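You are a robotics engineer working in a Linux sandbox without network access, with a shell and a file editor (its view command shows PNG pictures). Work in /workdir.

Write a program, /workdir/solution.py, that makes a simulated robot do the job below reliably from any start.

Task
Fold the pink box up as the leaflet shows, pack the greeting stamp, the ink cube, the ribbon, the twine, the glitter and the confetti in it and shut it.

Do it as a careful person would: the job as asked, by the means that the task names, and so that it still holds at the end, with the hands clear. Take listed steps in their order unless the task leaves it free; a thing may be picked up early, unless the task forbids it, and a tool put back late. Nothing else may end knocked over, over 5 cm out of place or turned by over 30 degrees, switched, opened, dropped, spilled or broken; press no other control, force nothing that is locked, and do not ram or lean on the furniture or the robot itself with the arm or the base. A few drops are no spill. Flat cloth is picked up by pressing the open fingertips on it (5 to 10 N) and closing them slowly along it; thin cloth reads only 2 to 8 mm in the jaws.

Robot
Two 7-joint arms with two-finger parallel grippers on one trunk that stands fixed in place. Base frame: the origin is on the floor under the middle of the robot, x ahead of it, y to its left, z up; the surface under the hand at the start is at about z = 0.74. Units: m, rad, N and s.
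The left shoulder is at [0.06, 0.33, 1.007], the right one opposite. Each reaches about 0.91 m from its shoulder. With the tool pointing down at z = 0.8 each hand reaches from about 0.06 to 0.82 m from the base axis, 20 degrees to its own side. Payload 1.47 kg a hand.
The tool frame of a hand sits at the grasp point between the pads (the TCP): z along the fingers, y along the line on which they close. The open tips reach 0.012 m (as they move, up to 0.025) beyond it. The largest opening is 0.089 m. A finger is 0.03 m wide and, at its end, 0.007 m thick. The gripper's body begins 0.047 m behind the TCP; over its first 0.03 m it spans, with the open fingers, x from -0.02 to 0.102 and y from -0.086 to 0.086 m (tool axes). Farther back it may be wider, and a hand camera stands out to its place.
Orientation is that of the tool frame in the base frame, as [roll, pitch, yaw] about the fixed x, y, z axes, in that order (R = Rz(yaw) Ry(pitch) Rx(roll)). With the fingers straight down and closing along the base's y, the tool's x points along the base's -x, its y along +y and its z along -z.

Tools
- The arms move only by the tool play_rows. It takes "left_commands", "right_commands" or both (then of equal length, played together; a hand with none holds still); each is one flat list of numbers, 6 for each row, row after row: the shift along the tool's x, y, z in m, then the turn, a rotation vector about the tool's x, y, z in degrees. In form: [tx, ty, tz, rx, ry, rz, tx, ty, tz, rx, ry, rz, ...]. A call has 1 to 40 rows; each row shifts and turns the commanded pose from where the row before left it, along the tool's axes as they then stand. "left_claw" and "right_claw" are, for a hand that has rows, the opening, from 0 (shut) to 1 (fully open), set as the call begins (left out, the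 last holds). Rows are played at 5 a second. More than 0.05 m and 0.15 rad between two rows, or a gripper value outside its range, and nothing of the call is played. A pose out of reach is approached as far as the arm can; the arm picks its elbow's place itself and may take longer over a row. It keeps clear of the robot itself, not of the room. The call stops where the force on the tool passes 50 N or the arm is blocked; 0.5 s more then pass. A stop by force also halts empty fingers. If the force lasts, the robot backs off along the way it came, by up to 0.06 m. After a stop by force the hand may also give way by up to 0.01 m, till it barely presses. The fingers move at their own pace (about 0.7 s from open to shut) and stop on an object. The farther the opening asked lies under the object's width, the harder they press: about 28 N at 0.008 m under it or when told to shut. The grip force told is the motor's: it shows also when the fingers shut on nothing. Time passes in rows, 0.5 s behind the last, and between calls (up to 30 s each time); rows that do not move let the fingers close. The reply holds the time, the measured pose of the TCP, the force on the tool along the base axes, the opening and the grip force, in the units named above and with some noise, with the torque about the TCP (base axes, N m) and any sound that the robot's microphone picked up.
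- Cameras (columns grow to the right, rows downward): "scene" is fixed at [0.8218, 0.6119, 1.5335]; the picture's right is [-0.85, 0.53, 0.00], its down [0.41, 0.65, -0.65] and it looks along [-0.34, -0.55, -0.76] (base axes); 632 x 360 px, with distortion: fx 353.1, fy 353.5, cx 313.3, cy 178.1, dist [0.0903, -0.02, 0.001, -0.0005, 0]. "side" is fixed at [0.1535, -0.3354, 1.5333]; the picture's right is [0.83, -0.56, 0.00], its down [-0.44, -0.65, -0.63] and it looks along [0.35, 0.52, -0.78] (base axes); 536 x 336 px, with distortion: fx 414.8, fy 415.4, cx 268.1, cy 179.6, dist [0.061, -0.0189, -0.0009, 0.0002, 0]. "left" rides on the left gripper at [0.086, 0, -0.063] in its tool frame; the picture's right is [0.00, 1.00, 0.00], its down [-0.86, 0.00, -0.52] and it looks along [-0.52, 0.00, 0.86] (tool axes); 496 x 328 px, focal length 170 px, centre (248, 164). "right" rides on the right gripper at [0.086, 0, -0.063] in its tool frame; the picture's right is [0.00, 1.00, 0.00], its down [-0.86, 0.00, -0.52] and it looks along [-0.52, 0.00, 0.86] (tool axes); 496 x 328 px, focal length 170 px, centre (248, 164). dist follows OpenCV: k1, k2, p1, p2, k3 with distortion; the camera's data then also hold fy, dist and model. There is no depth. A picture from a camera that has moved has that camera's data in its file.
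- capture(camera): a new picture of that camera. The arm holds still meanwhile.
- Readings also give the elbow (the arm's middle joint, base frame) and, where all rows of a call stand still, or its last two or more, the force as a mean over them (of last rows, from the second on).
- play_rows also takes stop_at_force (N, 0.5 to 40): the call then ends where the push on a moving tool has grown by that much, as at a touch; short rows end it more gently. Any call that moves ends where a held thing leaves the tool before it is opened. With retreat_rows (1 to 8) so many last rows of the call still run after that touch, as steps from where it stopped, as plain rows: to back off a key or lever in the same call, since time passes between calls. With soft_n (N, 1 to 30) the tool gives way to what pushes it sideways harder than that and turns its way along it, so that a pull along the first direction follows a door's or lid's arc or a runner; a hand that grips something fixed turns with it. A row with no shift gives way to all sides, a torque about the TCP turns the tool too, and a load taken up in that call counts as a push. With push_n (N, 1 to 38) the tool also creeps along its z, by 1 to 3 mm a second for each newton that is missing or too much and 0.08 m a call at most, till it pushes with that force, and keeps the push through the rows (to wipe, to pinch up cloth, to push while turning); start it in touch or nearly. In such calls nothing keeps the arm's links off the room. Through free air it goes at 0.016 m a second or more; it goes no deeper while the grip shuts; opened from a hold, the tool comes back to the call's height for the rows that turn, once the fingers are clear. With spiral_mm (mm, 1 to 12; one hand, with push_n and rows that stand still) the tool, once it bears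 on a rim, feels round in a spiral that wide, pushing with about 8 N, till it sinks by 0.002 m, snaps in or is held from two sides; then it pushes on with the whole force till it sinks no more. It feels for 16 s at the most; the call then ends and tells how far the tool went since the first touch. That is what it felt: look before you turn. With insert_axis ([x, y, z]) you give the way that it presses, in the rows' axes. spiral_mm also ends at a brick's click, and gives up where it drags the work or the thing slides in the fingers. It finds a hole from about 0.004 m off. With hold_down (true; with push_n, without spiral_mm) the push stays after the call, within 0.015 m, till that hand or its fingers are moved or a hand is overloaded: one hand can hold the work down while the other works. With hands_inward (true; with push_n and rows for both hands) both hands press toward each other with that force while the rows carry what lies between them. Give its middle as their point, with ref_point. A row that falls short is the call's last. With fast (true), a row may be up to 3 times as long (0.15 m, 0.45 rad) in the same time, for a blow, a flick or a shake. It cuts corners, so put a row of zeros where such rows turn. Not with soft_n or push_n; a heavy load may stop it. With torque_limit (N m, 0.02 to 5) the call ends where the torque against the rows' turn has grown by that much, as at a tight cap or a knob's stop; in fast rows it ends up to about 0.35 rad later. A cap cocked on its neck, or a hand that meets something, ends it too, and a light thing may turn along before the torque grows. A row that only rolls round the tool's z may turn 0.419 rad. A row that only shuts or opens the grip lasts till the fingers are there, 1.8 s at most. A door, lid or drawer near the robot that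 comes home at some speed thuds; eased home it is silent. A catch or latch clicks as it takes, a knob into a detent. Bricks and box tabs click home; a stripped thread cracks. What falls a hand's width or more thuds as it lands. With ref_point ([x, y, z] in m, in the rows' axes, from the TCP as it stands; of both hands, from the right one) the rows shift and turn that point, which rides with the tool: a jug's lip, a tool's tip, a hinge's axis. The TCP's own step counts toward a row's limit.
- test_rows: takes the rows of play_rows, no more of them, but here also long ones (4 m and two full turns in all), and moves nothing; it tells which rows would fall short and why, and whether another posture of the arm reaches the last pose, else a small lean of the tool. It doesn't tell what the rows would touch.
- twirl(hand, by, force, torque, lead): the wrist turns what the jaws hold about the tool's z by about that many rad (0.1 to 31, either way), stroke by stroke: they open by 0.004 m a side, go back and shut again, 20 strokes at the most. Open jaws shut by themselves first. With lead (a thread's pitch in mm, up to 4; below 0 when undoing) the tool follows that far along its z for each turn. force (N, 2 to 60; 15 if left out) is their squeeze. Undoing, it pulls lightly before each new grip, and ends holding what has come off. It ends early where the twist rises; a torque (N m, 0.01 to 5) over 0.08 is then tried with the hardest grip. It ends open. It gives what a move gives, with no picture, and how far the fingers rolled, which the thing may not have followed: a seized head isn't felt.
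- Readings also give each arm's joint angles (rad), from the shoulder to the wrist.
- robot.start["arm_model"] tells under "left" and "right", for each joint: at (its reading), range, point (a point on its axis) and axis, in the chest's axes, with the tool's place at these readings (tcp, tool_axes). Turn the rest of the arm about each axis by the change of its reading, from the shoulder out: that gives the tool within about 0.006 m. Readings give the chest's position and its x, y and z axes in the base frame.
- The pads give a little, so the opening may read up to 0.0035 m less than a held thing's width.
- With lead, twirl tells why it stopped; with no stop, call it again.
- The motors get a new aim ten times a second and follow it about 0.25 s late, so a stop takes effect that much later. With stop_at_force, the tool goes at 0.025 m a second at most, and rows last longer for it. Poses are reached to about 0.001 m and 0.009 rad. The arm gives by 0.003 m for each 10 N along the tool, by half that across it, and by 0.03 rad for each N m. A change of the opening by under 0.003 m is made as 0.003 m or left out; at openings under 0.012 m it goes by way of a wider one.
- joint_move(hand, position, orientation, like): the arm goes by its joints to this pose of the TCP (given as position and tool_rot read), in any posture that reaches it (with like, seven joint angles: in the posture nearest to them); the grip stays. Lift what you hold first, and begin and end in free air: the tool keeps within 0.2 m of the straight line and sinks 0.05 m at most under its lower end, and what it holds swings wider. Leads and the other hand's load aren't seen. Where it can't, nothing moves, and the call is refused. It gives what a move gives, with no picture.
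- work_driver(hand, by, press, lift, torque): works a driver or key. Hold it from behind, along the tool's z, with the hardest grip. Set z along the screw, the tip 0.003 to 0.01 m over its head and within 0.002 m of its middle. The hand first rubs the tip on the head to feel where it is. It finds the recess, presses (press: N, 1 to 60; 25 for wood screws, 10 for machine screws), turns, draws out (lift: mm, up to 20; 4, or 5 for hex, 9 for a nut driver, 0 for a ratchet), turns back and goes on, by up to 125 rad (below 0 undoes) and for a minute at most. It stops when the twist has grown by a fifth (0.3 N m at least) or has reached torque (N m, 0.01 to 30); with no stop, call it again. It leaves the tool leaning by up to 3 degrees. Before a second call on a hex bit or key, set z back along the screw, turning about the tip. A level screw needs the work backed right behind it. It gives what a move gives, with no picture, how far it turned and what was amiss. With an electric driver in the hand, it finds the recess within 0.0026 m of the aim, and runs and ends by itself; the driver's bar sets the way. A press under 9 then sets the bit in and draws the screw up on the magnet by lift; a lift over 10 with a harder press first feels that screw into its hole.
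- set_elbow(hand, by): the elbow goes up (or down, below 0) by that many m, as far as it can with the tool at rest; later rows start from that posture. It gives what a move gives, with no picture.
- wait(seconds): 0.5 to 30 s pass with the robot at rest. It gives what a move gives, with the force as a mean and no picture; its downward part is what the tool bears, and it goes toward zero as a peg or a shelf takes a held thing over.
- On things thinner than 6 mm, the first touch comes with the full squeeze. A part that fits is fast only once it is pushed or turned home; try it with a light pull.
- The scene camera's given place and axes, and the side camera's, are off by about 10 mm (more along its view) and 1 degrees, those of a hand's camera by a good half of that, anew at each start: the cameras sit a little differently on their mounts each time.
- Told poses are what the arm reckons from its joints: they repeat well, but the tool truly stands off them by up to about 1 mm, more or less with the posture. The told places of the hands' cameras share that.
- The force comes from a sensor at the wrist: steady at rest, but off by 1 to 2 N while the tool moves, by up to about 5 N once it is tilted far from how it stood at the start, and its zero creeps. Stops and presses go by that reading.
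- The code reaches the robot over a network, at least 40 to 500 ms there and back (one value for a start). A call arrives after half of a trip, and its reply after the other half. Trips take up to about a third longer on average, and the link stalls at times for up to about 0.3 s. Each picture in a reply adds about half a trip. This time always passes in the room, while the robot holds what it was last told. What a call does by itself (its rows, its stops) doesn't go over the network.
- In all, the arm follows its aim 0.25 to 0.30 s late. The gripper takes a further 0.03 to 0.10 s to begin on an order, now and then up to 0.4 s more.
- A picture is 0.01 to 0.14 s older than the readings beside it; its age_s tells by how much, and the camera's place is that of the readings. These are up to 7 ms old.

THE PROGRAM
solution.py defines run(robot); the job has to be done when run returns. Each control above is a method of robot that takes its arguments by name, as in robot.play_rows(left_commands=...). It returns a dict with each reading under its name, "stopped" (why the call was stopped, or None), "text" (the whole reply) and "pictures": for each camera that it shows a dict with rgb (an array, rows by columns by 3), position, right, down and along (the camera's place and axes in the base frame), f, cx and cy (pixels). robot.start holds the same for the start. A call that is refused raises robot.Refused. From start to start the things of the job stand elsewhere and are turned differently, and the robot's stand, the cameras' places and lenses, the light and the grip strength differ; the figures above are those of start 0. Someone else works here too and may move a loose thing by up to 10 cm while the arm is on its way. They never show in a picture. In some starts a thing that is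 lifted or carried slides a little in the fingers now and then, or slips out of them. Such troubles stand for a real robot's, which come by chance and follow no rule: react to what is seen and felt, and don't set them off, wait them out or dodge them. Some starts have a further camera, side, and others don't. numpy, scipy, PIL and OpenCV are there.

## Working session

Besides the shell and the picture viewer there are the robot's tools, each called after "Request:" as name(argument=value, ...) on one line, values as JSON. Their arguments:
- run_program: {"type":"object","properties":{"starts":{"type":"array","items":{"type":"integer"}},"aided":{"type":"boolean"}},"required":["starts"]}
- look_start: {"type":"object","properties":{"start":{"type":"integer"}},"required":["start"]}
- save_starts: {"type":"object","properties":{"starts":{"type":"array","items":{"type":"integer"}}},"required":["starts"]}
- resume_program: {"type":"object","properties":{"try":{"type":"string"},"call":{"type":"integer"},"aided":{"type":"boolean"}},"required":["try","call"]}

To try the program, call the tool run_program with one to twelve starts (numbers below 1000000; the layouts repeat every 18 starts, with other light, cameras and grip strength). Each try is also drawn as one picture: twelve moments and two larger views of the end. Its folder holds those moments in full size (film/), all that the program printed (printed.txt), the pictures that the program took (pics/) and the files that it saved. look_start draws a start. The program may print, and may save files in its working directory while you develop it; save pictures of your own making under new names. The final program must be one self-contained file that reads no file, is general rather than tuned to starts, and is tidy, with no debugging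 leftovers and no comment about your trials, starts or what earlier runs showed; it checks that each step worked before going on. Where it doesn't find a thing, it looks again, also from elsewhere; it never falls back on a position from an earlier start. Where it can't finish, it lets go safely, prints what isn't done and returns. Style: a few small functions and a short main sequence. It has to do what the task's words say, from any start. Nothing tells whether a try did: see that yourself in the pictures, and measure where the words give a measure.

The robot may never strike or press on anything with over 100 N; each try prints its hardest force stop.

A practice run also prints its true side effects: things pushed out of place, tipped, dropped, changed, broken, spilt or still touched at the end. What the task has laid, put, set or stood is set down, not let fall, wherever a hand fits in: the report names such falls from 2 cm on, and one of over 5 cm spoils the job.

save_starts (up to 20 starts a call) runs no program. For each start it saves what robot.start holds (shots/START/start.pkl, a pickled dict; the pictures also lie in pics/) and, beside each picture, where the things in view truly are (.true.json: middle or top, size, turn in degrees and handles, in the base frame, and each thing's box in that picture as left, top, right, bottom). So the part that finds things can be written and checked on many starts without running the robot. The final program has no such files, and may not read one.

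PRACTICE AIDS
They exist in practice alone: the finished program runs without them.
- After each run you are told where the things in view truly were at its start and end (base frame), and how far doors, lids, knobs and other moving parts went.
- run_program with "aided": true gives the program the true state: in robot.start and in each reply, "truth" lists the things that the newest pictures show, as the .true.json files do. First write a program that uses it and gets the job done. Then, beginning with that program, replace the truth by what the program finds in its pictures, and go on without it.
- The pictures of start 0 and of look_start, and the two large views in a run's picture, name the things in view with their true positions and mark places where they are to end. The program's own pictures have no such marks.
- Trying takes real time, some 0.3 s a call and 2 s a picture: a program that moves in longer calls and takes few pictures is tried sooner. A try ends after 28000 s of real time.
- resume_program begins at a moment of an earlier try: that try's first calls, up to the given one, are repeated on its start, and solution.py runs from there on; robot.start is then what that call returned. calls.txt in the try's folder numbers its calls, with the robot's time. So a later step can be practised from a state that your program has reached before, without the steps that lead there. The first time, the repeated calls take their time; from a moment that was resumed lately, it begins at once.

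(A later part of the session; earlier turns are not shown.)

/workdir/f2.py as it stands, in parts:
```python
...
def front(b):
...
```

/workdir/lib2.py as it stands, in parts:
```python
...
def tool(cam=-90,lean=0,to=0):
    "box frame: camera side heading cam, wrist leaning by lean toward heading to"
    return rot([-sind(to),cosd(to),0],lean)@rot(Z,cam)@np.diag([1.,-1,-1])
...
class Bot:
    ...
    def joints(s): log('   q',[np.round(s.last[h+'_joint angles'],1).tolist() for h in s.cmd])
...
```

```bash
cd /workdir && cat f2.py && echo ------- && cat d1.py && echo ------ && cat mock.py && cat lg.sh && cat show.py && cat vis.py && ls
```

```text
def press(b,h,pt=None,f=28):
    s=1 if h=='right' else -1
    hold(b,h,pt or (s*50,0),tool(90-90*s,16,90-90*s),f)
def bite(b,h,edge,n,R,W,force):
    edge=np.array([edge[0],edge[1],0.]); P=lambda d,z: at(edge+n*d+Z*z,R,W,n)
    b.go(h,[P(7,70),P(7,12),P(7,6)],w=W); b.go(h,P(7,-4),stop_at_force=2,step=2)
    z0=b.pose(h)[0][2]-P(7,0)[0][2]-1.0
    d=-force/1.7
    b.go(h,[P(7,z0),P(d,z0)],step=4)
    F=n@b.force(h)
    if not b.mock: d-=np.clip((force+1-F)/1.7,-2,3)
    log('z0 %.1f F %.1f d %.1f'%(z0,F,d))
    return d,z0
def dwell(b,t): b.last=b.r.wait(seconds=t); b.n+=1; log(b.n,'wait',b.tr())
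def side(b,s):
    h=HAND[s]; out=90-90*s
    R=tool(90,4,out); W=62
    P=lambda x,z: at([s*x,0,z],R,W,s*X)
    d,z0=bite(b,h,(s*149,0),s*X,R,W,12); r=47.5+d
    arc=lambda a,r: P(101.5+r*cosd(a),z0+r*sind(a)+3*min(a/8,1))
    b.go(h,[arc(a,r) for a in (0,2,4,6,9,12,16,20,25,30,36,42,50,60)])
    b.go(h,[P(112,34),P(101.5,32),P(90,33),P(80,33),P(72,31)],step=12)
    dwell(b,2)
    b.go(h,[P(100,40),P(125,44),P(135,80)],step=15)
class Hem:
    def __init__(s,b,h,hinge,u,n,R,r,half=1.5):
        s.__dict__.update(b=b,h=h,hinge=np.array(hinge,float),u=u,n=n,R=R,r=r,half=half); s.W=r+2*half+8
        k=R[:,0]@u; s.dx=-15*np.sign(k) if abs(k)>0.1 else 0
    def corner(s,a):
        return s.hinge+s.r*(cosd(a)*s.u+sind(a)*s.n)-s.half*(cosd(a)*s.n-sind(a)*s.u)-7*s.n*np.clip((100-a)/20,0,1)
    def P(s,a,W=None): return at(s.corner(a),s.R,s.W if W is None else W,s.n,s.dx)
    def gap(s,a): return (s.corner(a)-s.hinge)@s.n+s.half
    def sweep(s,a0,a1): s.b.go(s.h,[s.P(a) for a in np.linspace(a0,a1,int(abs(a1-a0)/12)+2)],w=s.W)
    def squeeze(s,angles):
        for a in angles: s.b.go(s.h,[s.P(a,s.gap(a))]*2,w=s.gap(a))
    def release(s):
        s.squeeze([150]); s.sweep(125,80)
def ear(b,s,e,top=172):
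    h=HAND[s]; m=Hem(b,h,(s*101.5,e*63.3,8),e*Y,-s*X,tool(90),38)
    p,R=m.P(-42); b.go(h,[(p+70*Z,R),(p,R)],w=m.W)
    m.sweep(-42,125); m.squeeze([142,158,top]); m.release(); b.rel(h,[0,0,70],n=2)
def about(pose,pt,axis,a):
    Q=rot(axis,a); pt=np.array(pt,float); return pt+Q@(pose[0]-pt),Q@pose[1]
def prop(b):
    unhold(b,'left'); R=tool(90,2,0); W=84
    P=lambda x,z: at([x,28,z],R,W,-X)
    b.go('left',[P(-124,90),P(-124,14),P(-104,10)],w=W)
    b.go('left',P(-104,-2),stop_at_force=3,step=2)
    b.rel('left',[-2,-3,-12],n=3)
    b.rel('left',[0,0,0],n=3,push_n=28,hold_down=True); b.refit()
def front(b):
    h='right'; x=30; R=tool(0,4,-90); W=62
    P=lambda y,z: at([x,y,z],R,W,-Y)
    d,z0=bite(b,h,(x,-165),-Y,R,W,12); r=98.4+d
    arc=lambda a,r: P(-66.6-r*cosd(a),z0+r*sind(a)+3*min(a/4,1))
    b.go(h,[arc(a,r) for a in (0,1,2,3,4.5,6,8,10,13,16,20)])
    b.go(h,[arc(a,r) for a in (25,30,36,42,50,58)])
    b.go(h,[P(-92,78),P(-68,82)],step=12)
    b.go(h,[P(-50,80),P(-38,70)],step=10)
    b.look('scene')
    b.go(h,[P(-60,85),P(-120,85),P(-135,125)],step=15)
    m=Hem(b,h,(x,-63.3,50),Z,Y,tool(0,12,0),34,4.8)
    p,R=m.P(0)
    b.go(h,[(p+[0,-80,35],R),(p+[0,-80,-25],R),(p+[0,-30,-5],R),(p,R)],w=m.W,step=25)
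    m.sweep(0,45); m.sweep(45,90); b.look('scene'); m.sweep(90,125); b.look('scene')
    m.squeeze([142,158,170,180])
    b.go(h,[m.P(180,9.6)]*3,w=0)
    b.rel(h,[0,0,0],n=2,w=30); b.rel(h,[0,0,90],n=3); b.look(h)
    unhold(b,'left'); b.look('left')
def back(b):
    b.refit(); EDGE=(0,-68,0); H=(0,66.6,1.5)
    g=at([0,-63.3,14],tool(180),9)
    b.go('left',[(g[0]+70*Z,g[1]),g],w=35); b.go('left',[g]*3,w=0)
    tray=lambda pose,k: (lambda q:(q[0]+50*k*Z,q[1]))(about(pose,EDGE,X,18*k))
    up=at([77,66.6,1.5+190-66.6],tool(180,72,0),3)
    lid=lambda beta,k,d=0: tray(about((up[0]-d*up[1][:,2],up[1]),H,X,beta-90),k)
    b.go('right',[at([200,60,150],tool(90,20,0)),lid(0,1,90)],w=50)
    b.go('left',[tray(g,k) for k in (.3,.6,1)])
    b.look('right')
    b.go('right',lid(0,1)); b.go('right',[lid(0,1)]*3,w=0)
    t=np.linspace(0,1,13)[1:]
    b.play({'right':[lid(90*k,1-k) for k in t],'left':[tray(g,1-k) for k in t]})
    b.look('scene'); b.joints()
    b.rel('left',[0,0,0],n=2,w=30); b.go('left',[(g[0]+[0,0,70],g[1]),at([-20,-30,250],tool(180,10,180))])
    m=Hem(b,'left',(-5,66.6,171.5),Z,-Y,tool(180,10,180),28)
    p,R=m.P(-35); b.go('left',[(p+[0,0,45],R),(p,R)],w=m.W)
    m.sweep(-35,60); m.sweep(60,125); m.squeeze([142,158,174]); dwell(b,2); m.release(); b.rel('left',[0,0,50],n=2)
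    b.look('scene')
    b.go('left',[at([-50,-60,230],tool(180,16,180))],w=0)
    press(b,'left',(-50,-25))
    b.go('right',[up]*2,w=50); b.go('right',lid(90,0,85))
    wing(b,1)
    unhold(b,'left'); b.look('scene')
def wing(b,s):
    h=HAND[s]; m=Hem(b,h,(s*97.5,66.6,86),s*X,-Y,tool(90+90*s,72,90-90*s),24)
    p,R=m.P(0); b.go(h,[(p+[s*60,95,0],R),(p+[0,95,-4],R)],w=m.W)
    b.go(h,[(p+[0,30,0],R),(p+[0,8,0],R)],step=15)
    m.sweep(-10,30); m.sweep(30,60); m.sweep(60,125); m.squeeze([142,158,172]); dwell(b,2); m.release(); b.rel(h,[s*60,0,10],n=2)
def wing2(b):
    b.both({'right':[at([170,-25,150],tool(180,30,0)),at([150,-25,150],tool(90,16,0)),at([50,-25,120],tool(0,16,0))],
            'left':[at([-170,-25,150],tool(90,16,180)),at([-190,60,150],tool(0,40,180))]})
    press(b,'right',(50,-25)); wing(b,-1); unhold(b,'right'); b.look('scene')
def main(b,v):
    b.refit()
    b.jump('left',at([-160,0,200],tool(90)),[-0.5,-0.3,0.4,2.2,0.1,1.1,0])
    b.jump('right',at([120,0,200],tool(0)),[0,0.6,1.0,1.6,-0.5,1.3,2.6])
    press(b,'right'); side(b,-1); ear(b,-1,1); ear(b,-1,-1)
    unhold(b,'right')
    b.both({'right':at([125,0,110],tool(90)),'left':at([-60,0,110],tool(180,16,180))})
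    press(b,'left',(-42,24)); side(b,1); ear(b,1,1); ear(b,1,-1)
    b.go('right',at([60,-140,110],tool(0)))
    if v: prop(b)
    front(b); b.joints()
    b.go('right',at([170,-30,150],tool(45,10,0)))
    back(b); wing2(b)
def run(robot):
    b=Bot(robot)
    try: main(b,abs(robot.start['left_position'][0]-0.4909)<1e-3)
    except Abort: log('ABORT')
-------
def carry(b,A,B,n,target):
    "A: left contact, B: right contact, n: from B to A (box frame); target (dx,dy,dyaw) about (0,45)"
    b.refit(); n=np.array(n,float); cam=np.degrees(np.arctan2(n[1],n[0]))-90; R=tool(cam)
    C={'left':(np.array([*A,0.]),n),'right':(np.array([*B,0.]),-n)}
    P=lambda h,d,z: at(C[h][0]+C[h][1]*(d+7)+Z*z,R,0)
    b.both({h:[P(h,10,70),P(h,10,12),P(h,10,6)] for h in C},w={h:0 for h in C})
    z={}
    for h in C:
        b.go(h,P(h,10,-4),stop_at_force=2,step=1.5); z[h]=b.pose(h)[0][2]-P(h,10,0)[0][2]-0.7
    b.both({h:[P(h,10,z[h]),P(h,-2.5,z[h])] for h in C},step=5)
    k=int(max(abs(target[2])/4,np.hypot(*target[:2])/15))+1
    def mv(p,t): q=about(p,(0,45,0),Z,target[2]*t); return q[0]+np.array([target[0],target[1],0])*t,q[1]
    b.play({h:[mv(P(h,-2.5,z[h]),(i+1)/k) for i in range(k)] for h in C})
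    b.both({h:[mv(P(h,10,z[h]+2),1),mv(P(h,10,70),1)] for h in C})
    log('want',mv((np.zeros(3),R),1)[0],target[2]); b.joints()
def main2(b):
    b.refit()
    b.jump('left',at([-160,0,150],tool(90)),[-0.5,-0.3,0.4,2.2,0.1,1.1,0])
    b.jump('right',at([160,0,150],tool(90)),[-0.3,0.7,1.0,1.8,-0.6,1.2,1.0])
    carry(b,(-149,0),(149,0),-X,(-90,-20,45))
    b.refit()
    b.both({'left':at([0,290,90],tool(0)),'right':at([0,-180,90],tool(0))})
    carry(b,(0,275),(0,-165),Y,(0,0,85))
def run(robot):
    b=Bot(robot)
    try: (main if abs(robot.start['left_position'][0]-KEY)<1e-3 else main2)(b)
    except Abort: log('ABORT')
------
"""Dry run: ideal motion, hand-hand clearance, rough IK."""
import numpy as np, pickle, json, glob, sys, runpy
from scipy.spatial.transform import Rotation as Ro
def tiplen(w): return 12+np.sqrt(55**2-(35.465-(88.8-w)/2)**2)-42.04
def hand_boxes(w):
    L=tiplen(w); B=[]
    for s in (1,-1):
        B.append(((0,s*(w/2+3.5),L-12),(15,3.5,12))); B.append(((0,s*(w/2+6),L-34),(15,6,10)))
        B.append(((0,s*(w/2+14),L-49),(17,14,7))); B.append(((0,s*(w/2+22),L-68),(19,20,12)))
    B+= [((0,0,-85),(22,max(52,w/2+28),18)),((0,0,-120),(38,50,35)),((0,0,-215),(48,48,65)),((88,0,-66),(17,22,18)),((55,0,-95),(25,6,18))]
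    return np.array([b[0] for b in B],float),np.array([b[1] for b in B],float)
G=np.array([[a,b,c] for a in(-1,0,1) for b in (-1,0,1) for c in (-1,0,1)])
def hand_pts(p,R,w):
    c,h=hand_boxes(w); return p+(c[:,None]+G*h[:,None]).reshape(-1,3)@R.T
def hand_dist(P,p,R,w):
    c,h=hand_boxes(w); q=np.abs(((P-p)@R)[:,None]-c)-h
    return (np.linalg.norm(np.maximum(q,0),axis=2)+np.minimum(q.max(2),0)).min()
class Arm:
    def __init__(s,m,chest):
        s.q0=np.array(m['at']); s.q=s.q0.copy(); s.pt=np.array(m['point'])+chest; s.ax=np.array(m['axis']); s.ax/=np.linalg.norm(s.ax,axis=1)[:,None]
        s.tcp=np.array(m['tcp'])+chest; s.R=np.array(m['tool_axes']).T; s.rng=np.array(m['range'])
    def fk(s,q):
        R=np.eye(3); t=np.zeros(3); P=[];A=[]
        for i in range(7):
            p=R@s.pt[i]+t; a=R@s.ax[i]; P.append(p); A.append(a)
            Q=Ro.from_rotvec(a*(q[i]-s.q0[i])).as_matrix(); R=Q@R; t=Q@(t-p)+p
        return R@s.tcp+t,R@s.R,np.array(P),np.array(A)
    def jac(s,q):
        p,R,P,A=s.fk(q); return np.vstack([np.cross(A,p-P).T,A.T])
    def ik(s,p,R,n=12):
        for it in range(n):
            x,Q,P,A=s.fk(s.q); e=np.r_[p-x,0.2*Ro.from_matrix(R@Q.T).as_rotvec()]
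            if np.linalg.norm(e)<3e-4 and it>0: break
            J=np.vstack([np.cross(A,x-P).T,0.2*A.T]); Ji=J.T@np.linalg.inv(J@J.T+(1e-4+e@e)*np.eye(6))
            mid=s.rng.mean(1); u=(s.q-mid)/(s.rng[:,1]-mid)
            up=np.zeros(7)
            s.q=np.clip(s.q+Ji@e+(np.eye(7)-Ji@J)@(-0.3*u**9),s.rng[:,0],s.rng[:,1])
        return np.linalg.norm(e)*1000
class Mock:
    class Refused(Exception): pass
    mock=True
    def __init__(s,n):
        s.start=pickle.load(open(f'shots/{n}/start.pkl','rb'))
        s.truth=list({t['name']:t for f in glob.glob(f'shots/{n}/pics/*.true.json') for t in json.load(open(f))['things']}.values())
        s.start['truth']=s.truth; s.t=0; s.n=0
        s.P={h:(np.array(s.start[h+'_position']),Ro.from_euler('xyz',s.start[h+'_tool_rot']).as_matrix()) for h in('left','right')}
        s.w={'left':88.8,'right':88.8}; s.arm={h:Arm(s.start['arm_model'][h],np.array(s.start['chest position'])) for h in s.P}
    def reply(s,stopped=None):
        r={'time_s':s.t,'stopped':stopped,'text':'','truth':s.truth,'pictures':s.start['pictures']}
        for h,(p,R) in s.P.items():
            r.update({h+'_position':list(p),h+'_tool_rot':list(Ro.from_matrix(R).as_euler('xyz')),h+'_force':[0,0,0],h+'_torque':[0,0,0],h+'_grip_width':s.w[h]/1000,h+'_finger_force':0,h+'_joint angles':list(s.arm[h].q)})
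        return r
    def play_rows(s,**k):
        s.n+=1
        rows={h:np.reshape(k[h+'_commands'],(-1,6)) for h in s.P if h+'_commands' in k}; n=len(next(iter(rows.values()))); assert n<=40
        for h in rows:
            if h+'_claw' in k: s.w[h]=88.8*k[h+'_claw']
            assert np.linalg.norm(rows[h][:,:3],axis=1).max()<=0.05 and np.radians(np.linalg.norm(rows[h][:,3:],axis=1).max())<=0.15
        md=1e9; me=0; stop=None; mz=1e9
        for i in range(n):
            for h in rows:
                p,R=s.P[h]; p=p+R@rows[h][i,:3]; R=R@Ro.from_rotvec(np.radians(rows[h][i,3:])).as_matrix()
                pts=hand_pts(p*1000,R,s.w[h]); z=pts[:,2].min()-740
                if 'stop_at_force' in k and z<0: p=p-[0,0,z/1000]; stop='force'; z=0
                mz=min(mz,pts[((pts-p*1000)@R)[:,2]<-25][:,2].min()-740)
                s.P[h]=(p,R); me=max(me,s.arm[h].ik(p,R))
            (p,R),(q,Q)=s.P['left'],s.P['right']
            md=min(md,hand_dist(hand_pts(p*1000,R,s.w['left']),q*1000,Q,s.w['right']),hand_dist(hand_pts(q*1000,Q,s.w['right']),p*1000,R,s.w['left']))
            s.t+=0.2
            if stop: break
        s.t+=0.75
        if md<15 or me>2 or mz<8: print(f'   !! call {s.n}: hands {md:.0f} ik {me:.0f} bodyz {mz:.0f}',[(h,s.arm[h].q.round(1).tolist()) for h in rows] if me>2 else '')
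        return s.reply(stop)
    def joint_move(s,hand,position,orientation,like):
        s.n+=1; s.t+=4; R=Ro.from_euler('xyz',orientation).as_matrix(); s.P[hand]=(np.array(position),R); s.arm[hand].q=np.array(like,float)
        e=s.arm[hand].ik(np.array(position),R,60); print('   joint_move',hand,s.arm[hand].q.round(1),'err %.0f'%e); return s.reply()
    def capture(s,camera): s.n+=1; return s.reply()
    def wait(s,seconds): s.n+=1; s.t+=seconds; return s.reply()
    def test_rows(s,**k): return {'text':'every row is in reach'}
if __name__=='__main__':
    m=Mock(int(sys.argv[1])); runpy.run_path(sys.argv[2] if len(sys.argv)>2 else 'solution.py')['run'](m); print('sim time',m.t,'calls',m.n)
#!/bin/bash
# lg.sh START [from-call]
sed 's/\[0 0 1|-8. \]//; s/  */ /g; s/-0\([, ]\)/0\1/g' $(ls -d runs/*start$1|tail -1)/log.txt | awk -v n=${2:-0} '{if($1+0>=n && $1 ~ /^[0-9]+$/) p=1; if(p) print}'
import sys,glob,cv2,numpy as np
run=sorted(glob.glob('runs/*'+(sys.argv[1] if sys.argv[1]!='-' else '')+'*'))[-1]
fs=[f for f in sorted(glob.glob(run+'/pics/*.png'))]
sel=sys.argv[2] if len(sys.argv)>2 else '4:'
cols=int(sys.argv[3]) if len(sys.argv)>3 else 3
sc=float(sys.argv[4]) if len(sys.argv)>4 else 1
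if ':' in sel: fs=fs[slice(*[int(x) if x else None for x in sel.split(':')])]
else: fs=[fs[int(x)] for x in sel.split(',')]
W,H=int(496*sc),int(328*sc); ims=[]
for f in fs:
    im=cv2.imread(f)
    if 'left' in f or 'right' in f: im=im[::-1,::-1]
    im=cv2.resize(im,(W,H),interpolation=cv2.INTER_AREA if sc<=1 else cv2.INTER_CUBIC)
    g=(0.42/np.clip(im.mean()/255,0.15,0.42)); im=np.clip(im*g,0,255).astype(np.uint8)
    cv2.putText(im,f.split('/')[-1][:-4],(3,14),0,0.5,(0,255,0),1); ims.append(im)
while len(ims)%cols: ims.append(np.zeros((H,W,3),np.uint8))
cv2.imwrite('v/a.png',np.vstack([np.hstack(ims[i:i+cols]) for i in range(0,len(ims),cols)]))
print(run,len(fs))
import numpy as np, cv2, pickle, json
def cam_of(png):
    d=json.load(open(png[:-4]+'.json')); d={k:(np.array(v) if isinstance(v,list) else v) for k,v in d.items()}
    d['rgb']=cv2.imread(png)[:,:,::-1].copy(); return d
def project(c,P):
    P=np.asarray(P,float); d=P-c['position']
    z=d@c['along']; x=d@c['right']/z; y=d@c['down']/z
    if c.get('dist') is not None:
        k1,k2,p1,p2,k3=c['dist']; r2=x*x+y*y; k=1+k1*r2+k2*r2**2+k3*r2**3
        x,y=x*k+2*p1*x*y+p2*(r2+2*x*x), y*k+p1*(r2+2*y*y)+2*p2*x*y
    return np.stack([c['f']*x+c['cx'],c.get('fy',c['f'])*y+c['cy']],-1)
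def ray(c,uv):
    uv=np.asarray(uv,float); x=(uv[...,0]-c['cx'])/c['f']; y=(uv[...,1]-c['cy'])/c.get('fy',c['f'])
    if c.get('dist') is not None:
        q=cv2.undistortPoints(np.stack([x,y],-1).reshape(-1,1,2),np.eye(3),c['dist']).reshape(uv.shape); x,y=q[...,0],q[...,1]
    return x[...,None]*c['right']+y[...,None]*c['down']+c['along']
def onplane(c,uv,z):
    r=ray(c,uv); return c['position']+r*((z-c['position'][2])/r[...,2])[...,None]
def tri(cs,uvs):
    A=np.zeros((3,3)); b=np.zeros(3)
    for c,uv in zip(cs,uvs):
        r=ray(c,uv); r=r/np.linalg.norm(r); M=np.eye(3)-np.outer(r,r); A+=M; b+=M@c['position']
    return np.linalg.solve(A,b)
def warp(c,o,ex,ey,w,h,res):
    "picture of the plane o+u*ex+v*ey, u in +-w/2, v in +-h/2 (v up)"
    u=(np.arange(int(w/res))+.5)*res-w/2; v=h/2-(np.arange(int(h/res))+.5)*res
    P=np.asarray(o)+u[None,:,None]*np.asarray(ex)+v[:,None,None]*np.asarray(ey)
    m=project(c,P).astype(np.float32)
    return cv2.remap(c['rgb'],m[...,0],m[...,1],cv2.INTER_CUBIC)
def save(n,rgb): cv2.imwrite(n,np.ascontiguousarray(rgb[:,:,::-1]))
d1.py
e1.py
f1.py
f2.py
lg.sh
lib0.py
lib1.py
lib2.py
log.txt
mock.py
pics
runs
shots
show.py
solution.py
start0
tab.py
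tab2.py
top.py
v
vis.py
```

View /workdir/start0/pics/000_scene.png

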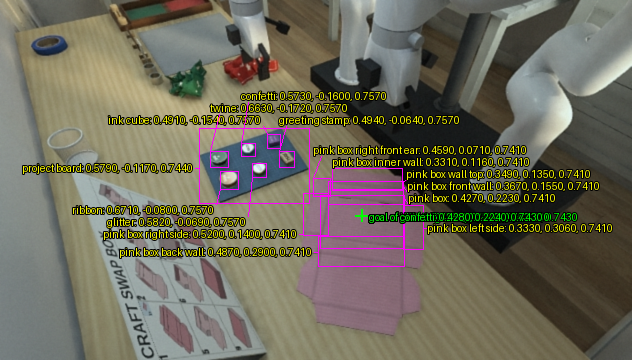

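```bash
cd /workdir && sed -i "s/    h='right'; x=30; R=tool(0,4,-90); W=62/    h='right'; x=30; R=tool(0,4,-90); W=62/" f2.py && cat lib2.py f2.py > solution.py && python3 mock.py 40 | tail -20; ls runs | tail -5; cat shots/4/pics/000_scene.true.json | head -60
```

```text
   joint_move left [-0.5 -0.3  0.4  2.3  0.1  1.1 -0.1] err 0
   joint_move right [ 0.   0.5  1.   1.6 -0.5  1.3  2.6] err 0
   !! call 41: hands 10 ik 0 bodyz 78 
sim time 246.09999999999732 calls 151
013_start40
014_start22
014_start40
015_start22
015_start40
{"time_s": 0.0, "things": [{"name": "pink box", "centre": [0.463, 0.192, 0.741], "size": [0.203, 0.133, 0.003], "yaw": -88.0, "tilt": 0, "foot_top_z": [0.74, 0.743], "box": [247, 200, 345, 289]}, {"name": "greeting stamp", "centre": [0.482, -0.355, 0.757], "size": [0.044, 0.028, 0.019], "yaw": 9.0, "tilt": 0, "foot_top_z": [0.748, 0.767], "box": [397, 110, 414, 123]}, {"name": "pink box inside", "top": [0.465, 0.192, 0.743], "size": [0.176, 0.096], "yaw": -88.0}, {"name": "ink cube", "centre": [0.571, -0.346, 0.757], "size": [0.034, 0.034, 0.019], "yaw": -5.0, "tilt": 0, "foot_top_z": [0.748, 0.767], "box": [372, 103, 386, 114]}, {"name": "ribbon", "centre": [0.472, -0.178, 0.757], "size": [0.048, 0.048, 0.019], "yaw": -6.0, "tilt": 0, "foot_top_z": [0.748, 0.767], "box": [369, 141, 386, 157]}, {"name": "twine", "centre": [0.564, -0.173, 0.757], "size": [0.048, 0.048, 0.019], "yaw": 12.0, "tilt": 0, "foot_top_z": [0.748, 0.767], "box": [342, 129, 359, 144]}, {"name": "glitter", "centre": [0.474, -0.268, 0.757], "size": [0.04, 0.04, 0.018], "yaw": 10.0, "tilt": 0, "foot_top_z": [0.748, 0.766], "box": [386, 126, 400, 139]}, {"name": "confetti", "centre": [0.566, -0.263, 0.757], "size": [0.04, 0.04, 0.018], "yaw": -4.0, "tilt": 0, "foot_top_z": [0.748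, 0.766], "box": [368, 115, 373, 127]}, {"name": "pink box right front ear", "centre": [0.375, 0.064, 0.741], "handles": [[0.353, 0.067, 0.741]], "moves": "turns", "axis": [-0.04, 1.0, 0.0], "pivot": [0.405, 0.064, 0.741], "now": -0.0, "shut_open": [90.0, 0.0], "box": [345, 213, 372, 236]}, {"name": "pink box right side", "centre": [0.468, 0.067, 0.741], "moves": "turns", "axis": [-1.0, -0.04, 0.0], "pivot": [0.467, 0.091, 0.741], "now": 0.0, "shut_open": [90.0, 0.0], "box": [303, 189, 354, 224]}, {"name": "pink box front wall", "centre": [0.373, 0.189, 0.741], "moves": "turns", "axis": [-0.04, 1.0, 0.0], "pivot": [0.397, 0.19, 0.741], "now": -0.0, "shut_open": [90.0, 0.0], "box": [293, 225, 362, 302]}, {"name": "pink box wall top", "centre": [0.346, 0.188, 0.741], "moves": "turns", "axis": [-0.04, 1.0, 0.0], "pivot": [0.35, 0.188, 0.741], "now": -0.0, "shut_open": [90.0, 0.0], "box": [312, 235, 363, 302]}, {"name": "pink box inner wall", "centre": [0.32, 0.187, 0.741], "handles": [[0.305, 0.186, 0.741]], "moves": "turns", "axis": [-0.04, 1.0, 0.0], "pivot": [0.343, 0.188, 0.741], "now": -0.0, "shut_open": [90.0, 0.0], "box": [315, 237, 380, 315]}, {"name": "project board", "centre": [0.522, -0.263, 0.744], "size": [0.2, 0.27, 0.008], "yaw": 3.0, "tilt": 0, "foot_top_z": [0.74, 0.748], "box": [327, 101, 427, 171]}, {"name": "pink box right back ear", "centre": [0.557, 0.07, 0.741], "handles": [[0.577, 0.075, 0.741]], "moves": "turns", "axis": [0.04, -1.0, 0.0], "pivot": [0.531, 0.069, 0.741], "now": 0.0, "shut_open": [90.0, 0.0], "box": [287, 182, 313, 199]}, {"name": "pink box back wall", "centre": [0.554, 0.195, 0.741], "moves": "turns", "axis": [0.04, -1.0, 0.0], "pivot": [0.53, 0.195, 0.741], "now": -0.0, "shut_open": [90.0, 0.0], "box": [233, 191, 301, 256]}]}
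```

```bash
cd /workdir && python3 - <<'E'
s=open('f2.py').read()
s=s.replace("def front(b):\n    h='right'; x=30; R=tool(0,4,-90); W=62","def front(b,x=30):\n    h='right'; R=tool(0,4,-90); W=62")
s=s.replace("    front(b); b.joints()","    front(b,58 if v else 30); b.joints()")
open('f2.py','w').write(s)
E
cat lib2.py f2.py > solution.py && python3 mock.py 22 | tail -20
```

```text
   joint_move left [-0.5 -0.3  0.4  2.3  0.1  1.1 -0.1] err 0
   joint_move right [ 0.   0.5  1.   1.6 -0.5  1.3  2.6] err 0
   !! call 41: hands 10 ik 0 bodyz 78 
sim time 257.7999999999969 calls 157
```

Request:
run_program(starts=[22,40], aided=true)

```text
start 22: the program ran to its end; ended at 290 s after 157 calls; force stops 0; side effects: none; picture: runs/016_start22/film.png
truly, at the start (base frame, m): pink box middle [0.463, 0.192, 0.741], turned -88.0 degrees; greeting stamp middle [0.481, -0.356, 0.757], turned 9.0 degrees; pink box inside top [0.465, 0.192, 0.743], turned -88.0 degrees; ink cube middle [0.571, -0.346, 0.757], turned -5.0 degrees; ribbon middle [0.472, -0.178, 0.757], turned -6.0 degrees; twine middle [0.564, -0.173, 0.757], turned 12.0 degrees; glitter middle [0.474, -0.268, 0.757], turned 10.0 degrees; confetti middle [0.566, -0.263, 0.757], turned -4.0 degrees; pink box right side middle [0.468, 0.067, 0.741], turned to 0.0 degrees (shut 90.0, open 0.0); pink box right back ear middle [0.557, 0.07, 0.741], turned to 0.0 degrees (shut 90.0, open 0.0); pink box back wall middle [0.554, 0.195, 0.741], turned to -0.0 degrees (shut 90.0, open 0.0); pink box right front ear middle [0.375, 0.064, 0.741], turned to -0.0 degrees (shut 90.0, open 0.0); pink box front wall middle [0.373, 0.189, 0.741], turned to -0.0 degrees (shut 90.0, open 0.0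); pink box right lid wing middle [0.645, 0.084, 0.741], turned to 0.0 degrees (shut 90.0, open 0.0); pink box wall top middle [0.346, 0.188, 0.741], turned to -0.0 degrees (shut 90.0, open 0.0); pink box lid middle [0.639, 0.198, 0.741], turned to -0.0 degrees (shut 90.0, open 0.0)
truly, at the end (base frame, m): pink box middle [0.464, 0.171, 0.741], turned -88.0 degrees; greeting stamp middle [0.481, -0.356, 0.757], turned 9.0 degrees; pink box inside top [0.466, 0.171, 0.743], turned -88.0 degrees; ink cube middle [0.571, -0.346, 0.757], turned -5.0 degrees; ribbon middle [0.472, -0.178, 0.757], turned -6.0 degrees; twine middle [0.564, -0.173, 0.757], turned 12.0 degrees; glitter middle [0.474, -0.268, 0.757], turned 10.0 degrees; confetti middle [0.566, -0.263, 0.757], turned -4.0 degrees; pink box right front ear middle [0.403, 0.089, 0.772], turned to 87.3 degrees (shut 90.0, open 0.0); pink box right side middle [0.468, 0.063, 0.764], turned to 73.3 degrees (shut 90.0, open 0.0); pink box right back ear middle [0.529, 0.091, 0.772], turned to 93.8 degrees (shut 90.0, open 0.0); pink box left back ear middle [0.524, 0.255, 0.771], turned to 91.3 degrees (shut 90.0, open 0.0); pink box left side middle [0.46, 0.279, 0.764], turned to 75.3 degrees (shut 90.0, open 0.0); pink box front wall middle [0.374, 0.168, 0.742], turned to 0.0 degrees (shut 90.0, open 0.0); pink box wall top middle [0.347, 0.167, 0.742], turned to 0.4 degrees (shut 90.0, open 0.0); pink box left lid wing middle [0.638, 0.292, 0.742], turned to 0.0 degrees (shut 90.0, open 0.0)
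truly, parts that move: pink box right side turns from 90 (shut) to 0 (open) degrees: 0 at the start, 0 to 132.6 on the way, 73.3 at the end; pink box right back ear turns from 90 (shut) to 0 (open) degrees: 0 at the start, -0.1 to 172 on the way, 93.8 at the end; pink box back wall turns from 90 (shut) to 0 (open) degrees: -0 at the start, -0 to 0.3 on the way, 0.1 at the end; pink box right front ear turns from 90 (shut) to 0 (open) degrees: -0 at the start, -0 to 172 on the way, 87.3 at the end; pink box front wall turns from 90 (shut) to 0 (open) degrees: -0 at the start, -0 to 0.2 on the way, 0 at the end; pink box right lid wing turns from 90 (shut) to 0 (open) degrees: 0 at the start, 0 to 0.1 on the way, 0.1 at the end; pink box wall top turns from 90 (shut) to 0 (open) degrees: -0 at the start, -0 to 0.4 on the way, 0.4 at the end; pink box lid turns from 90 (shut) to 0 (open) degrees: -0 at the start, -0 to -0 on the way, 0 at the end

start 40: the program ran to its end; ended at 289 s after 151 calls; force stops 0; side effects: none; picture: runs/016_start40/film.png
truly, at the start (base frame, m): pink box middle [0.463, 0.192, 0.741], turned -88.0 degrees; greeting stamp middle [0.482, -0.355, 0.757], turned 9.0 degrees; pink box inside top [0.465, 0.192, 0.743], turned -88.0 degrees; ink cube middle [0.571, -0.346, 0.757], turned -5.0 degrees; ribbon middle [0.472, -0.178, 0.757], turned -6.0 degrees; twine middle [0.564, -0.173, 0.757], turned 12.0 degrees; glitter middle [0.474, -0.268, 0.757], turned 10.0 degrees; confetti middle [0.566, -0.263, 0.757], turned -4.0 degrees; pink box right side middle [0.468, 0.067, 0.741], turned to 0.0 degrees (shut 90.0, open 0.0); pink box right front ear middle [0.375, 0.064, 0.741], turned to -0.0 degrees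 (shut 90.0, open 0.0); pink box right back ear middle [0.557, 0.07, 0.741], turned to 0.0 degrees (shut 90.0, open 0.0); pink box front wall middle [0.373, 0.189, 0.741], turned to -0.0 degrees (shut 90.0, open 0.0); pink box back wall middle [0.554, 0.195, 0.741], turned to -0.0 degrees (shut 90.0, open 0.0); pink box wall top middle [0.346, 0.188, 0.741], turned to -0.0 degrees (shut 90.0, open 0.0); pink box right lid wing middle [0.645, 0.084, 0.741], turned to 0.0 degrees (shut 90.0, open 0.0); pink box inner wall middle [0.32, 0.187, 0.741], turned to -0.0 degrees (shut 90.0, open 0.0)
truly, at the end (base frame, m): pink box middle [0.46, 0.19, 0.741], turned -87.0 degrees; greeting stamp middle [0.482, -0.355, 0.757], turned 9.0 degrees; pink box inside top [0.462, 0.191, 0.743], turned -87.0 degrees; ink cube middle [0.571, -0.346, 0.757], turned -5.0 degrees; ribbon middle [0.472, -0.178, 0.757], turned -6.0 degrees; twine middle [0.564, -0.173, 0.757], turned 12.0 degrees; glitter middle [0.474, -0.268, 0.757], turned 10.0 degrees; confetti middle [0.566, -0.263, 0.757], turned -4.0 degrees; pink box right front ear middle [0.402, 0.107, 0.772], turned to 90.7 degrees (shut 90.0, open 0.0); pink box right side middle [0.466, 0.083, 0.764], turned to 74.5 degrees (shut 90.0, open 0.0); pink box right back ear middle [0.527, 0.112, 0.771], turned to 91.4 degrees (shut 90.0, open 0.0); pink box left back ear middle [0.518, 0.276, 0.771], turned to 90.5 degrees (shut 90.0, open 0.0); pink box left side middle [0.454, 0.298, 0.764], turned to 74.8 degrees (shut 90.0, open 0.0); pink box front wall middle [0.37, 0.185, 0.742], turned to 0.3 degrees (shut 90.0, open 0.0); pink box wall top middle [0.343, 0.184, 0.742], turned to 0.0 degrees (shut 90.0, open 0.0);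 pink box left lid wing middle [0.631, 0.315, 0.742], turned to 0.0 degrees (shut 90.0, open 0.0)
truly, parts that move: pink box right side turns from 90 (shut) to 0 (open) degrees: 0 at the start, 0 to 132.8 on the way, 74.5 at the end; pink box right front ear turns from 90 (shut) to 0 (open) degrees: -0 at the start, -0 to 171.5 on the way, 90.7 at the end; pink box right back ear turns from 90 (shut) to 0 (open) degrees: 0 at the start, -0.1 to 172 on the way, 91.4 at the end; pink box front wall turns from 90 (shut) to 0 (open) degrees: -0 at the start, -0 to 8.7 on the way, 0.3 at the end; pink box back wall turns from 90 (shut) to 0 (open) degrees: -0 at the start, -0 to 0.2 on the way, 0.1 at the end; pink box wall top turns from 90 (shut) to 0 (open) degrees: -0 at the start, -0 to 9.5 on the way, 0 at the end; pink box right lid wing turns from 90 (shut) to 0 (open) degrees: 0 at the start, 0 to 0.2 on the way, 0.1 at the end; pink box inner wall turns from 90 (shut) to 0 (open) degrees: -0 at the start, -0 to 8.8 on the way, 0.2 at the end
```

```bash
cd /workdir && ./lg.sh 22 64 | head -32; echo; ./lg.sh 40 64 | head -70
```

```text
64 L -63,29,4 e-1,1,8 F-1,0,1 w84 [11 1 1|-88 ] lbe=92 lfe=90 ls=76 rfe=90 STOP 
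65 L -59,29,0 e5,3,7 F5,0,12 w86 [9 1 1|-88 ] lbe=92 lfe=90 ls=81 rfe=90 
66 L -66,30,-3 e-2,4,2 F-5,-3,24 w89 [3 2 1|-88 ] lbe=92 lfe=90 ls=81 rfe=90 
67 R 57,-141,7 F0,0,0 w62 [-1 0 1|-88 ] lbe=92 lfe=90 ls=80 rfe=90 
68 R 57,-142,3 e-1,-1,5 F0,0,0 w62 [-1 0 1|-88 ] lbe=92 lfe=90 ls=79 rfe=90 STOP 
69 R 58,-129,3 e-1,-2,1 F1,-4,3 w62 [0 7 1|-86 ] lbe=91 lfe=89 ls=78 rfe=90 
z0 -0.5 F 3.9 d -10.1
70 R 58,-119,35 F0,0,0 w62 [1 9 1|-85 ] lbe=91 lfe=89 ls=78 rfe=90 
71 R 58,-82,80 F0,0,0 w62 [1 9 1|-85 ] lbe=91 lfe=89 ls=78 rfe=90 
72 R 58,-37,84 F0,0,0 w62 [1 9 1|-85 ] lbe=91 lfe=89 ls=78 rfe=90 rs=74 
73 R 57,-7,73 F0,0,0 w62 [1 9 1|-85 ] lbe=91 lfe=89 ls=78 rbe=94 rfe=90 rs=74 
74 LOOK scene [1 9 1|-85 ] lbe=91 lfe=89 ls=78 rbe=94 rfe=90 rs=74
75 R 58,-105,127 F0,0,0 w62 [1 9 1|-85 ] lbe=91 lfe=89 ls=78 rfe=90 
76 R 43,-101,87 F0,0,0 w52 [1 9 1|-85 ] lbe=91 lfe=89 ls=78 rfe=90 
77 R 43,-76,80 F0,0,0 w52 [1 9 1|-85 ] lbe=91 lfe=89 ls=78 rfe=90 
78 R 42,-59,58 F0,0,0 w52 [1 9 1|-85 ] lbe=91 lfe=89 ls=78 rfe=90 rs=74 
79 LOOK scene [1 9 1|-85 ] lbe=91 lfe=89 ls=78 rfe=90 rs=74
80 R 43,-58,38 F0,0,1 w52 [1 9 1|-85 ] lbe=91 lfe=89 ls=78 rfe=90 rs=74 
81 LOOK scene [1 9 1|-85 ] lbe=91 lfe=89 ls=78 rfe=90 rs=74
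82 R 43,-52,29 F0,0,0 w30 [1 9 1|-85 ] lbe=91 lfe=89 ls=78 rfe=90 rs=74 
83 R 43,-57,23 F0,0,0 w22 [1 9 1|-85 ] lbe=91 lfe=89 ls=78 rfe=90 rs=74 
84 R 43,-60,20 F0,0,0 w16 [1 9 1|-85 ] lbe=91 lfe=89 ls=78 rfe=87 rs=74 
85 R 43,-63,19 F0,0,0 w9 [1 9 1|-85 ] lbe=91 lfe=89 ls=78 rfe=81 
86 R 43,-62,20 F-2,1,2 w3 [7 4 1|-89 ] lbe=91 lfe=89 ls=77 rfe=87 rs=73 
87 R 43,-63,19 F0,0,0 w30 [7 4 1|-89 ] lbe=91 lfe=89 ls=79 rfe=87 rs=73 
88 R 43,-64,109 F0,0,0 w30 [7 4 1|-89 ] lbe=91 lfe=89 ls=79 rfe=87 rs=73 
89 LOOK right [7 4 1|-89 ] lbe=91 lfe=89 ls=79 rfe=87 rs=73
90 L -68,24,-3 e6,-6,-14 F0,0,2 w84 [14 2 1|-88 ] lbe=91 lfe=89 ls=75 rfe=87 rs=73 STOP stopped in row 2 (left hand): the held thing left the tool; the commanded pose is now the measured one
91 L -68,23,67 F0,1,0 w82 [15 2 1|-88 ] lbe=91 lfe=89 ls=75 rfe=87 rs=73 
92 LOOK left lbe=91 lfe=89 ls=75 rfe=87 rs=73
 q [[-0.3, 0.1, 0.5, 2.4, -0.1, 0.7, 0.3], [0.4, 0.4, 0.5, 1.9, -0.1, 0.7, 2.5]]
93 R 169,-30,149 F0,0,0 w30 lbe=91 lfe=89 ls=75 rbe=94 rfe=87 rs=73 

64 R 31,-124,34 e1,-5,-1 F2,-7,1 w64 [-2 4 1|-87 ] fw=9 iw=9 lbe=91 lfe=90 ls=75 rfe=91 wt=10 
65 R 30,-83,80 F0,0,0 w62 [-2 4 1|-87 ] lbe=91 lfe=90 ls=75 rfe=91 
66 R 31,-37,85 F0,0,0 w62 [-2 4 1|-87 ] lbe=91 lfe=90 ls=75 rfe=91 rs=75 
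67 R 31,-7,73 F0,0,0 w62 [-2 4 1|-87 ] lbe=91 lfe=90 ls=75 rbe=92 rfe=91 rs=75 
68 LOOK scene [-2 4 1|-87 ] lbe=91 lfe=90 ls=75 rbe=92 rfe=91 rs=75
69 R 30,-105,127 F0,0,0 w62 [-2 4 1|-87 ] lbe=90 lfe=90 ls=75 rbe=92 rfe=91 
70 R 16,-101,87 F0,0,0 w51 [-2 4 1|-87 ] lbe=90 lfe=90 ls=75 rfe=91 
71 R 16,-76,80 F0,-1,1 w51 [-2 4 1|-87 ] lbe=90 lfe=90 ls=75 rfe=91 
72 R 16,-59,58 F0,-1,1 w51 [-2 4 1|-87 ] lbe=90 lfe=90 ls=75 rfe=91 
73 LOOK scene [-2 4 1|-87 ] lbe=90 lfe=90 ls=75 rfe=91
74 R 16,-59,36 F0,0,0 w51 [-2 4 1|-87 ] lbe=90 lfe=90 ls=75 rfe=91 
75 LOOK scene [-2 4 1|-87 ] lbe=90 lfe=90 ls=75 rfe=91
76 R 16,-53,29 F0,-1,0 w29 [-2 4 1|-87 ] lbe=90 lfe=90 ls=75 rfe=91 
77 R 16,-57,24 F0,0,0 w22 [-2 4 1|-87 ] lbe=90 lfe=90 ls=75 rfe=91 
78 R 16,-60,20 F0,-1,0 w15 [-2 4 1|-87 ] lbe=90 lfe=90 ls=75 rfe=91 
79 R 16,-63,19 F0,0,0 w8 [-2 4 1|-87 ] lbe=90 lfe=90 ls=75 rfe=91 
80 R 16,-63,20 F0,0,0 w0 [-2 4 1|-87 ] lbe=90 lfe=90 ls=75 rfe=91 
81 R 16,-63,19 F0,0,0 w30 [-2 4 1|-87 ] lbe=90 lfe=90 ls=75 rfe=91 
82 R 16,-64,109 F0,-1,0 w30 [-2 4 1|-87 ] lbe=90 lfe=90 ls=75 rbe=92 rfe=91 
83 LOOK right [-2 4 1|-87 ] lbe=90 lfe=90 ls=75 rbe=92 rfe=91
84 L -43,19,17 e0,-7,-15 F0,0,1 w0 [-1 1 2|-87 ] lbe=90 lfe=90 ls=75 rbe=92 rfe=91 
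85 L -43,18,86 F0,0,0 w0 [-1 1 2|-87 ] lbe=90 lfe=90 ls=75 rfe=91 
86 LOOK left [0 0 2|-87 ] lbe=90 lfe=90 ls=75 rfe=91
 q [[-0.3, 0.0, 0.4, 2.4, 0.4, 0.7, 1.4], [0.5, 0.5, 0.5, 1.8, -0.1, 0.7, 2.5]]
87 R 171,-30,149 F0,0,0 w30 [0 0 2|-87 ] lbe=90 lfe=90 ls=75 rbe=92 rfe=91 rs=75 
88 L 0,-64,14 F0,0,0 w35 [0 0 2|-87 ] lfe=90 ls=75 rbe=92 rfe=91 rs=75 
89 L 0,-64,14 F0,0,0 w0 [0 0 2|-87 ] lfe=90 ls=75 rbe=92 rfe=91 rs=75 
90 R 165,202,140 e1,-3,0 F-2,-2,2 w50 [0 0 2|-87 ] lfe=90 ls=75 rbe=92 rfe=91 rs=75 
91 L -1,-69,64 F0,0,0 w0 [0 0 2|-87 ] lfe=90 ls=75 rfe=91 rs=75 
92 LOOK right [0 0 2|-87 ] lfe=90 ls=75 rfe=91 rs=75
93 R 80,175,129 e1,-3,-2 F-2,-2,1 w50 [0 0 2|-87 ] lfe=90 ls=75 rfe=91 rs=75 
94 R 78,175,130 e1,-2,-1 F-2,-2,1 w0 [0 0 2|-87 ] lfe=90 ls=75 rfe=91 rs=75 
95 R 77,65,123 e0,-2,-1 F-1,-2,1 w0 [0 0 2|-87 ] lfe=90 ls=75 rbe=92 rfe=91 rs=75 
95 L -1,-64,14 F0,0,0 w0 [0 0 2|-87 ] lfe=90 ls=75 rbe=92 rfe=91 rs=75 
96 LOOK scene [0 0 2|-87 ] lfe=90 ls=75 rbe=92 rfe=91 rs=75
 q [[-0.2, 0.1, 0.6, 2.6, -0.1, 0.5, 2.1], [-0.6, 1.3, 1.3, 2.0, 0.2, 0.2, -1.7]]
97 L 0,-64,13 F0,0,0 w30 [0 0 2|-87 ] lfe=90 ls=75 rbe=92 rfe=91 rs=75 
98 L -20,-32,249 F0,0,0 w30 [0 0 2|-87 ] lbe=90 rbe=92 rfe=91 rs=75 
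99 L 10,109,196 F0,0,0 w39 [0 0 2|-87 ] lbe=90 rbe=92 rfe=91 rs=75 
100 L 10,68,190 F0,0,0 w39 [0 0 2|-87 ] lbe=90 rbe=92 rfe=91 rs=75 
101 L 10,61,158 F0,0,0 w39 [0 0 2|-87 ] lbe=90 ls=75 rbe=92 rfe=91 rs=75 
102 L 10,57,153 F0,0,0 w20 [0 0 2|-87 ] lbe=90 ls=75 rbe=92 rfe=91 rs=75 
103 L 9,61,148 F0,0,0 w13 [0 0 2|-87 ] lbe=90 ls=75 rbe=92 rfe=91 rs=75 
104 L 10,64,146 F0,0,0 w6 [0 0 2|-87 ] lbe=90 ls=75 rbe=92 rfe=91 rs=75 
105 wait [0 0 2|-87 ] lbe=90 ls=75 rbe=92 rfe=91 rs=75
106 L 10,59,151 F0,0,0 w17 [0 0 2|-87 ] lbe=90 ls=75 rbe=92 rfe=91 rs=75 
107 L 9,65,181 F0,0,0 w39 [0 0 2|-87 ] lbe=90 ls=75 rbe=92 rfe=91 rs=75 
108 L 9,65,231 F0,0,0 w39 [0 0 2|-87 ] lbe=90 rbe=92 rfe=91 rs=75 
109 LOOK scene [0 0 2|-87 ] lbe=90 rbe=92 rfe=91 rs=75
110 L -50,-61,229 F0,0,0 w0 [0 0 2|-87 ] lbe=90 lfe=90 rbe=92 rfe=91 rs=75 
111 L -51,-25,14 F0,0,0 w0 [0 0 2|-87 ] lbe=90 lfe=90 ls=75 rbe=92 rs=75 
112 L -50,-25,7 e0,0,11 F0,0,1 w0 lbe=90 lfe=90 ls=75 rbe=92 rs=75 STOP 
113 L -50,-24,6 e1,5,12 F4,-1,25 w0 lbe=90 lfe=90 ls=75 rbe=92 rs=75 
114 L -50,-24,6 e1,5,12 F5,-1,28 w0 lbe=90 lfe=90 ls=75 rbe=92 rs=75 
115 R 79,64,124 e0,-2,-2 F-1,-2,1 w50 lbe=90 lfe=90 ls=75 rbe=91 rs=75 
116 R 158,64,151 e-2,-3,0 F-1,-2,1 w50 lbe=90 lfe=90 ls=75 rfe=91 
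117 R 129,186,67 e2,-2,0 F-1,-2,1 w35 lbe=90 lfe=90 ls=75 
118 R 126,98,70 e0,-3,-1 F-1,-2,2 w35 lbe=90 lfe=90 ls=75 rbe=91 rs=75 
119 R 124,77,71 e0,-3,0 F-1,-2,2 w35 lbe=90 lfe=90 ls=75 rbe=91 rs=75 
120 R 115,69,71 e-1,-2,-1 F-1,-2,2 w35 lbe=90 lfe=90 ls=75 rbe=91 rs=75 
121 R 90,61,70 e0,-2,-2 F-1,-2,1 w35 lbe=90 lfe=90 ls=75 rbe=91 rs=75 
122 R 84,58,70 e0,-2,-1 F-1,-2,2 w17 [-1 0 1|-87 ] lbe=90 lfe=90 ls=75 rbe=91 rs=75 
123 R 80,60,70 e0,-2,-1 F-1,-2,2 w12 [-1 0 1|-87 ] lbe=90 lfe=90 ls=75 rbe=91 rs=75 
124 R 79,63,70 e0,-2,-2 F-1,-2,1 w6 [-1 0 1|-87 ] lbe=90 lfe=90 ls=75 rbe=91 rs=75 
125 wait [-1 0 1|-87 ] lbe=90 lfe=90 ls=75 rbe=91 rs=75
126 R 82,59,70 e0,-2,-1 F-1,-2,2 w14 [-1 0 1|-87 ] lbe=90 lfe=90 ls=75 rbe=91 rs=75 
127 R 108,65,70 e0,-3,-1 F-1,-2,1 w36 [-1 0 1|-87 ] lbe=90 lfe=90 ls=75 rbe=91 rs=75 
128 R 168,64,82 e0,-4,0 F-1,-2,2 w36 [-1 0 1|-87 ] lbe=90 lfe=90 ls=75 rbe=91 rs=75 
129 L -52,-31,17 e-2,-6,-14 F0,0,0 w0 [-1 -1 1|-87 ] lbe=90 lfe=90 ls=75 rbe=91 rs=75 
130 L -52,-31,88 F0,0,0 w0 [-1 -1 1|-87 ] lbe=90 lfe=90 ls=75 rbe=91 rs=75 
```

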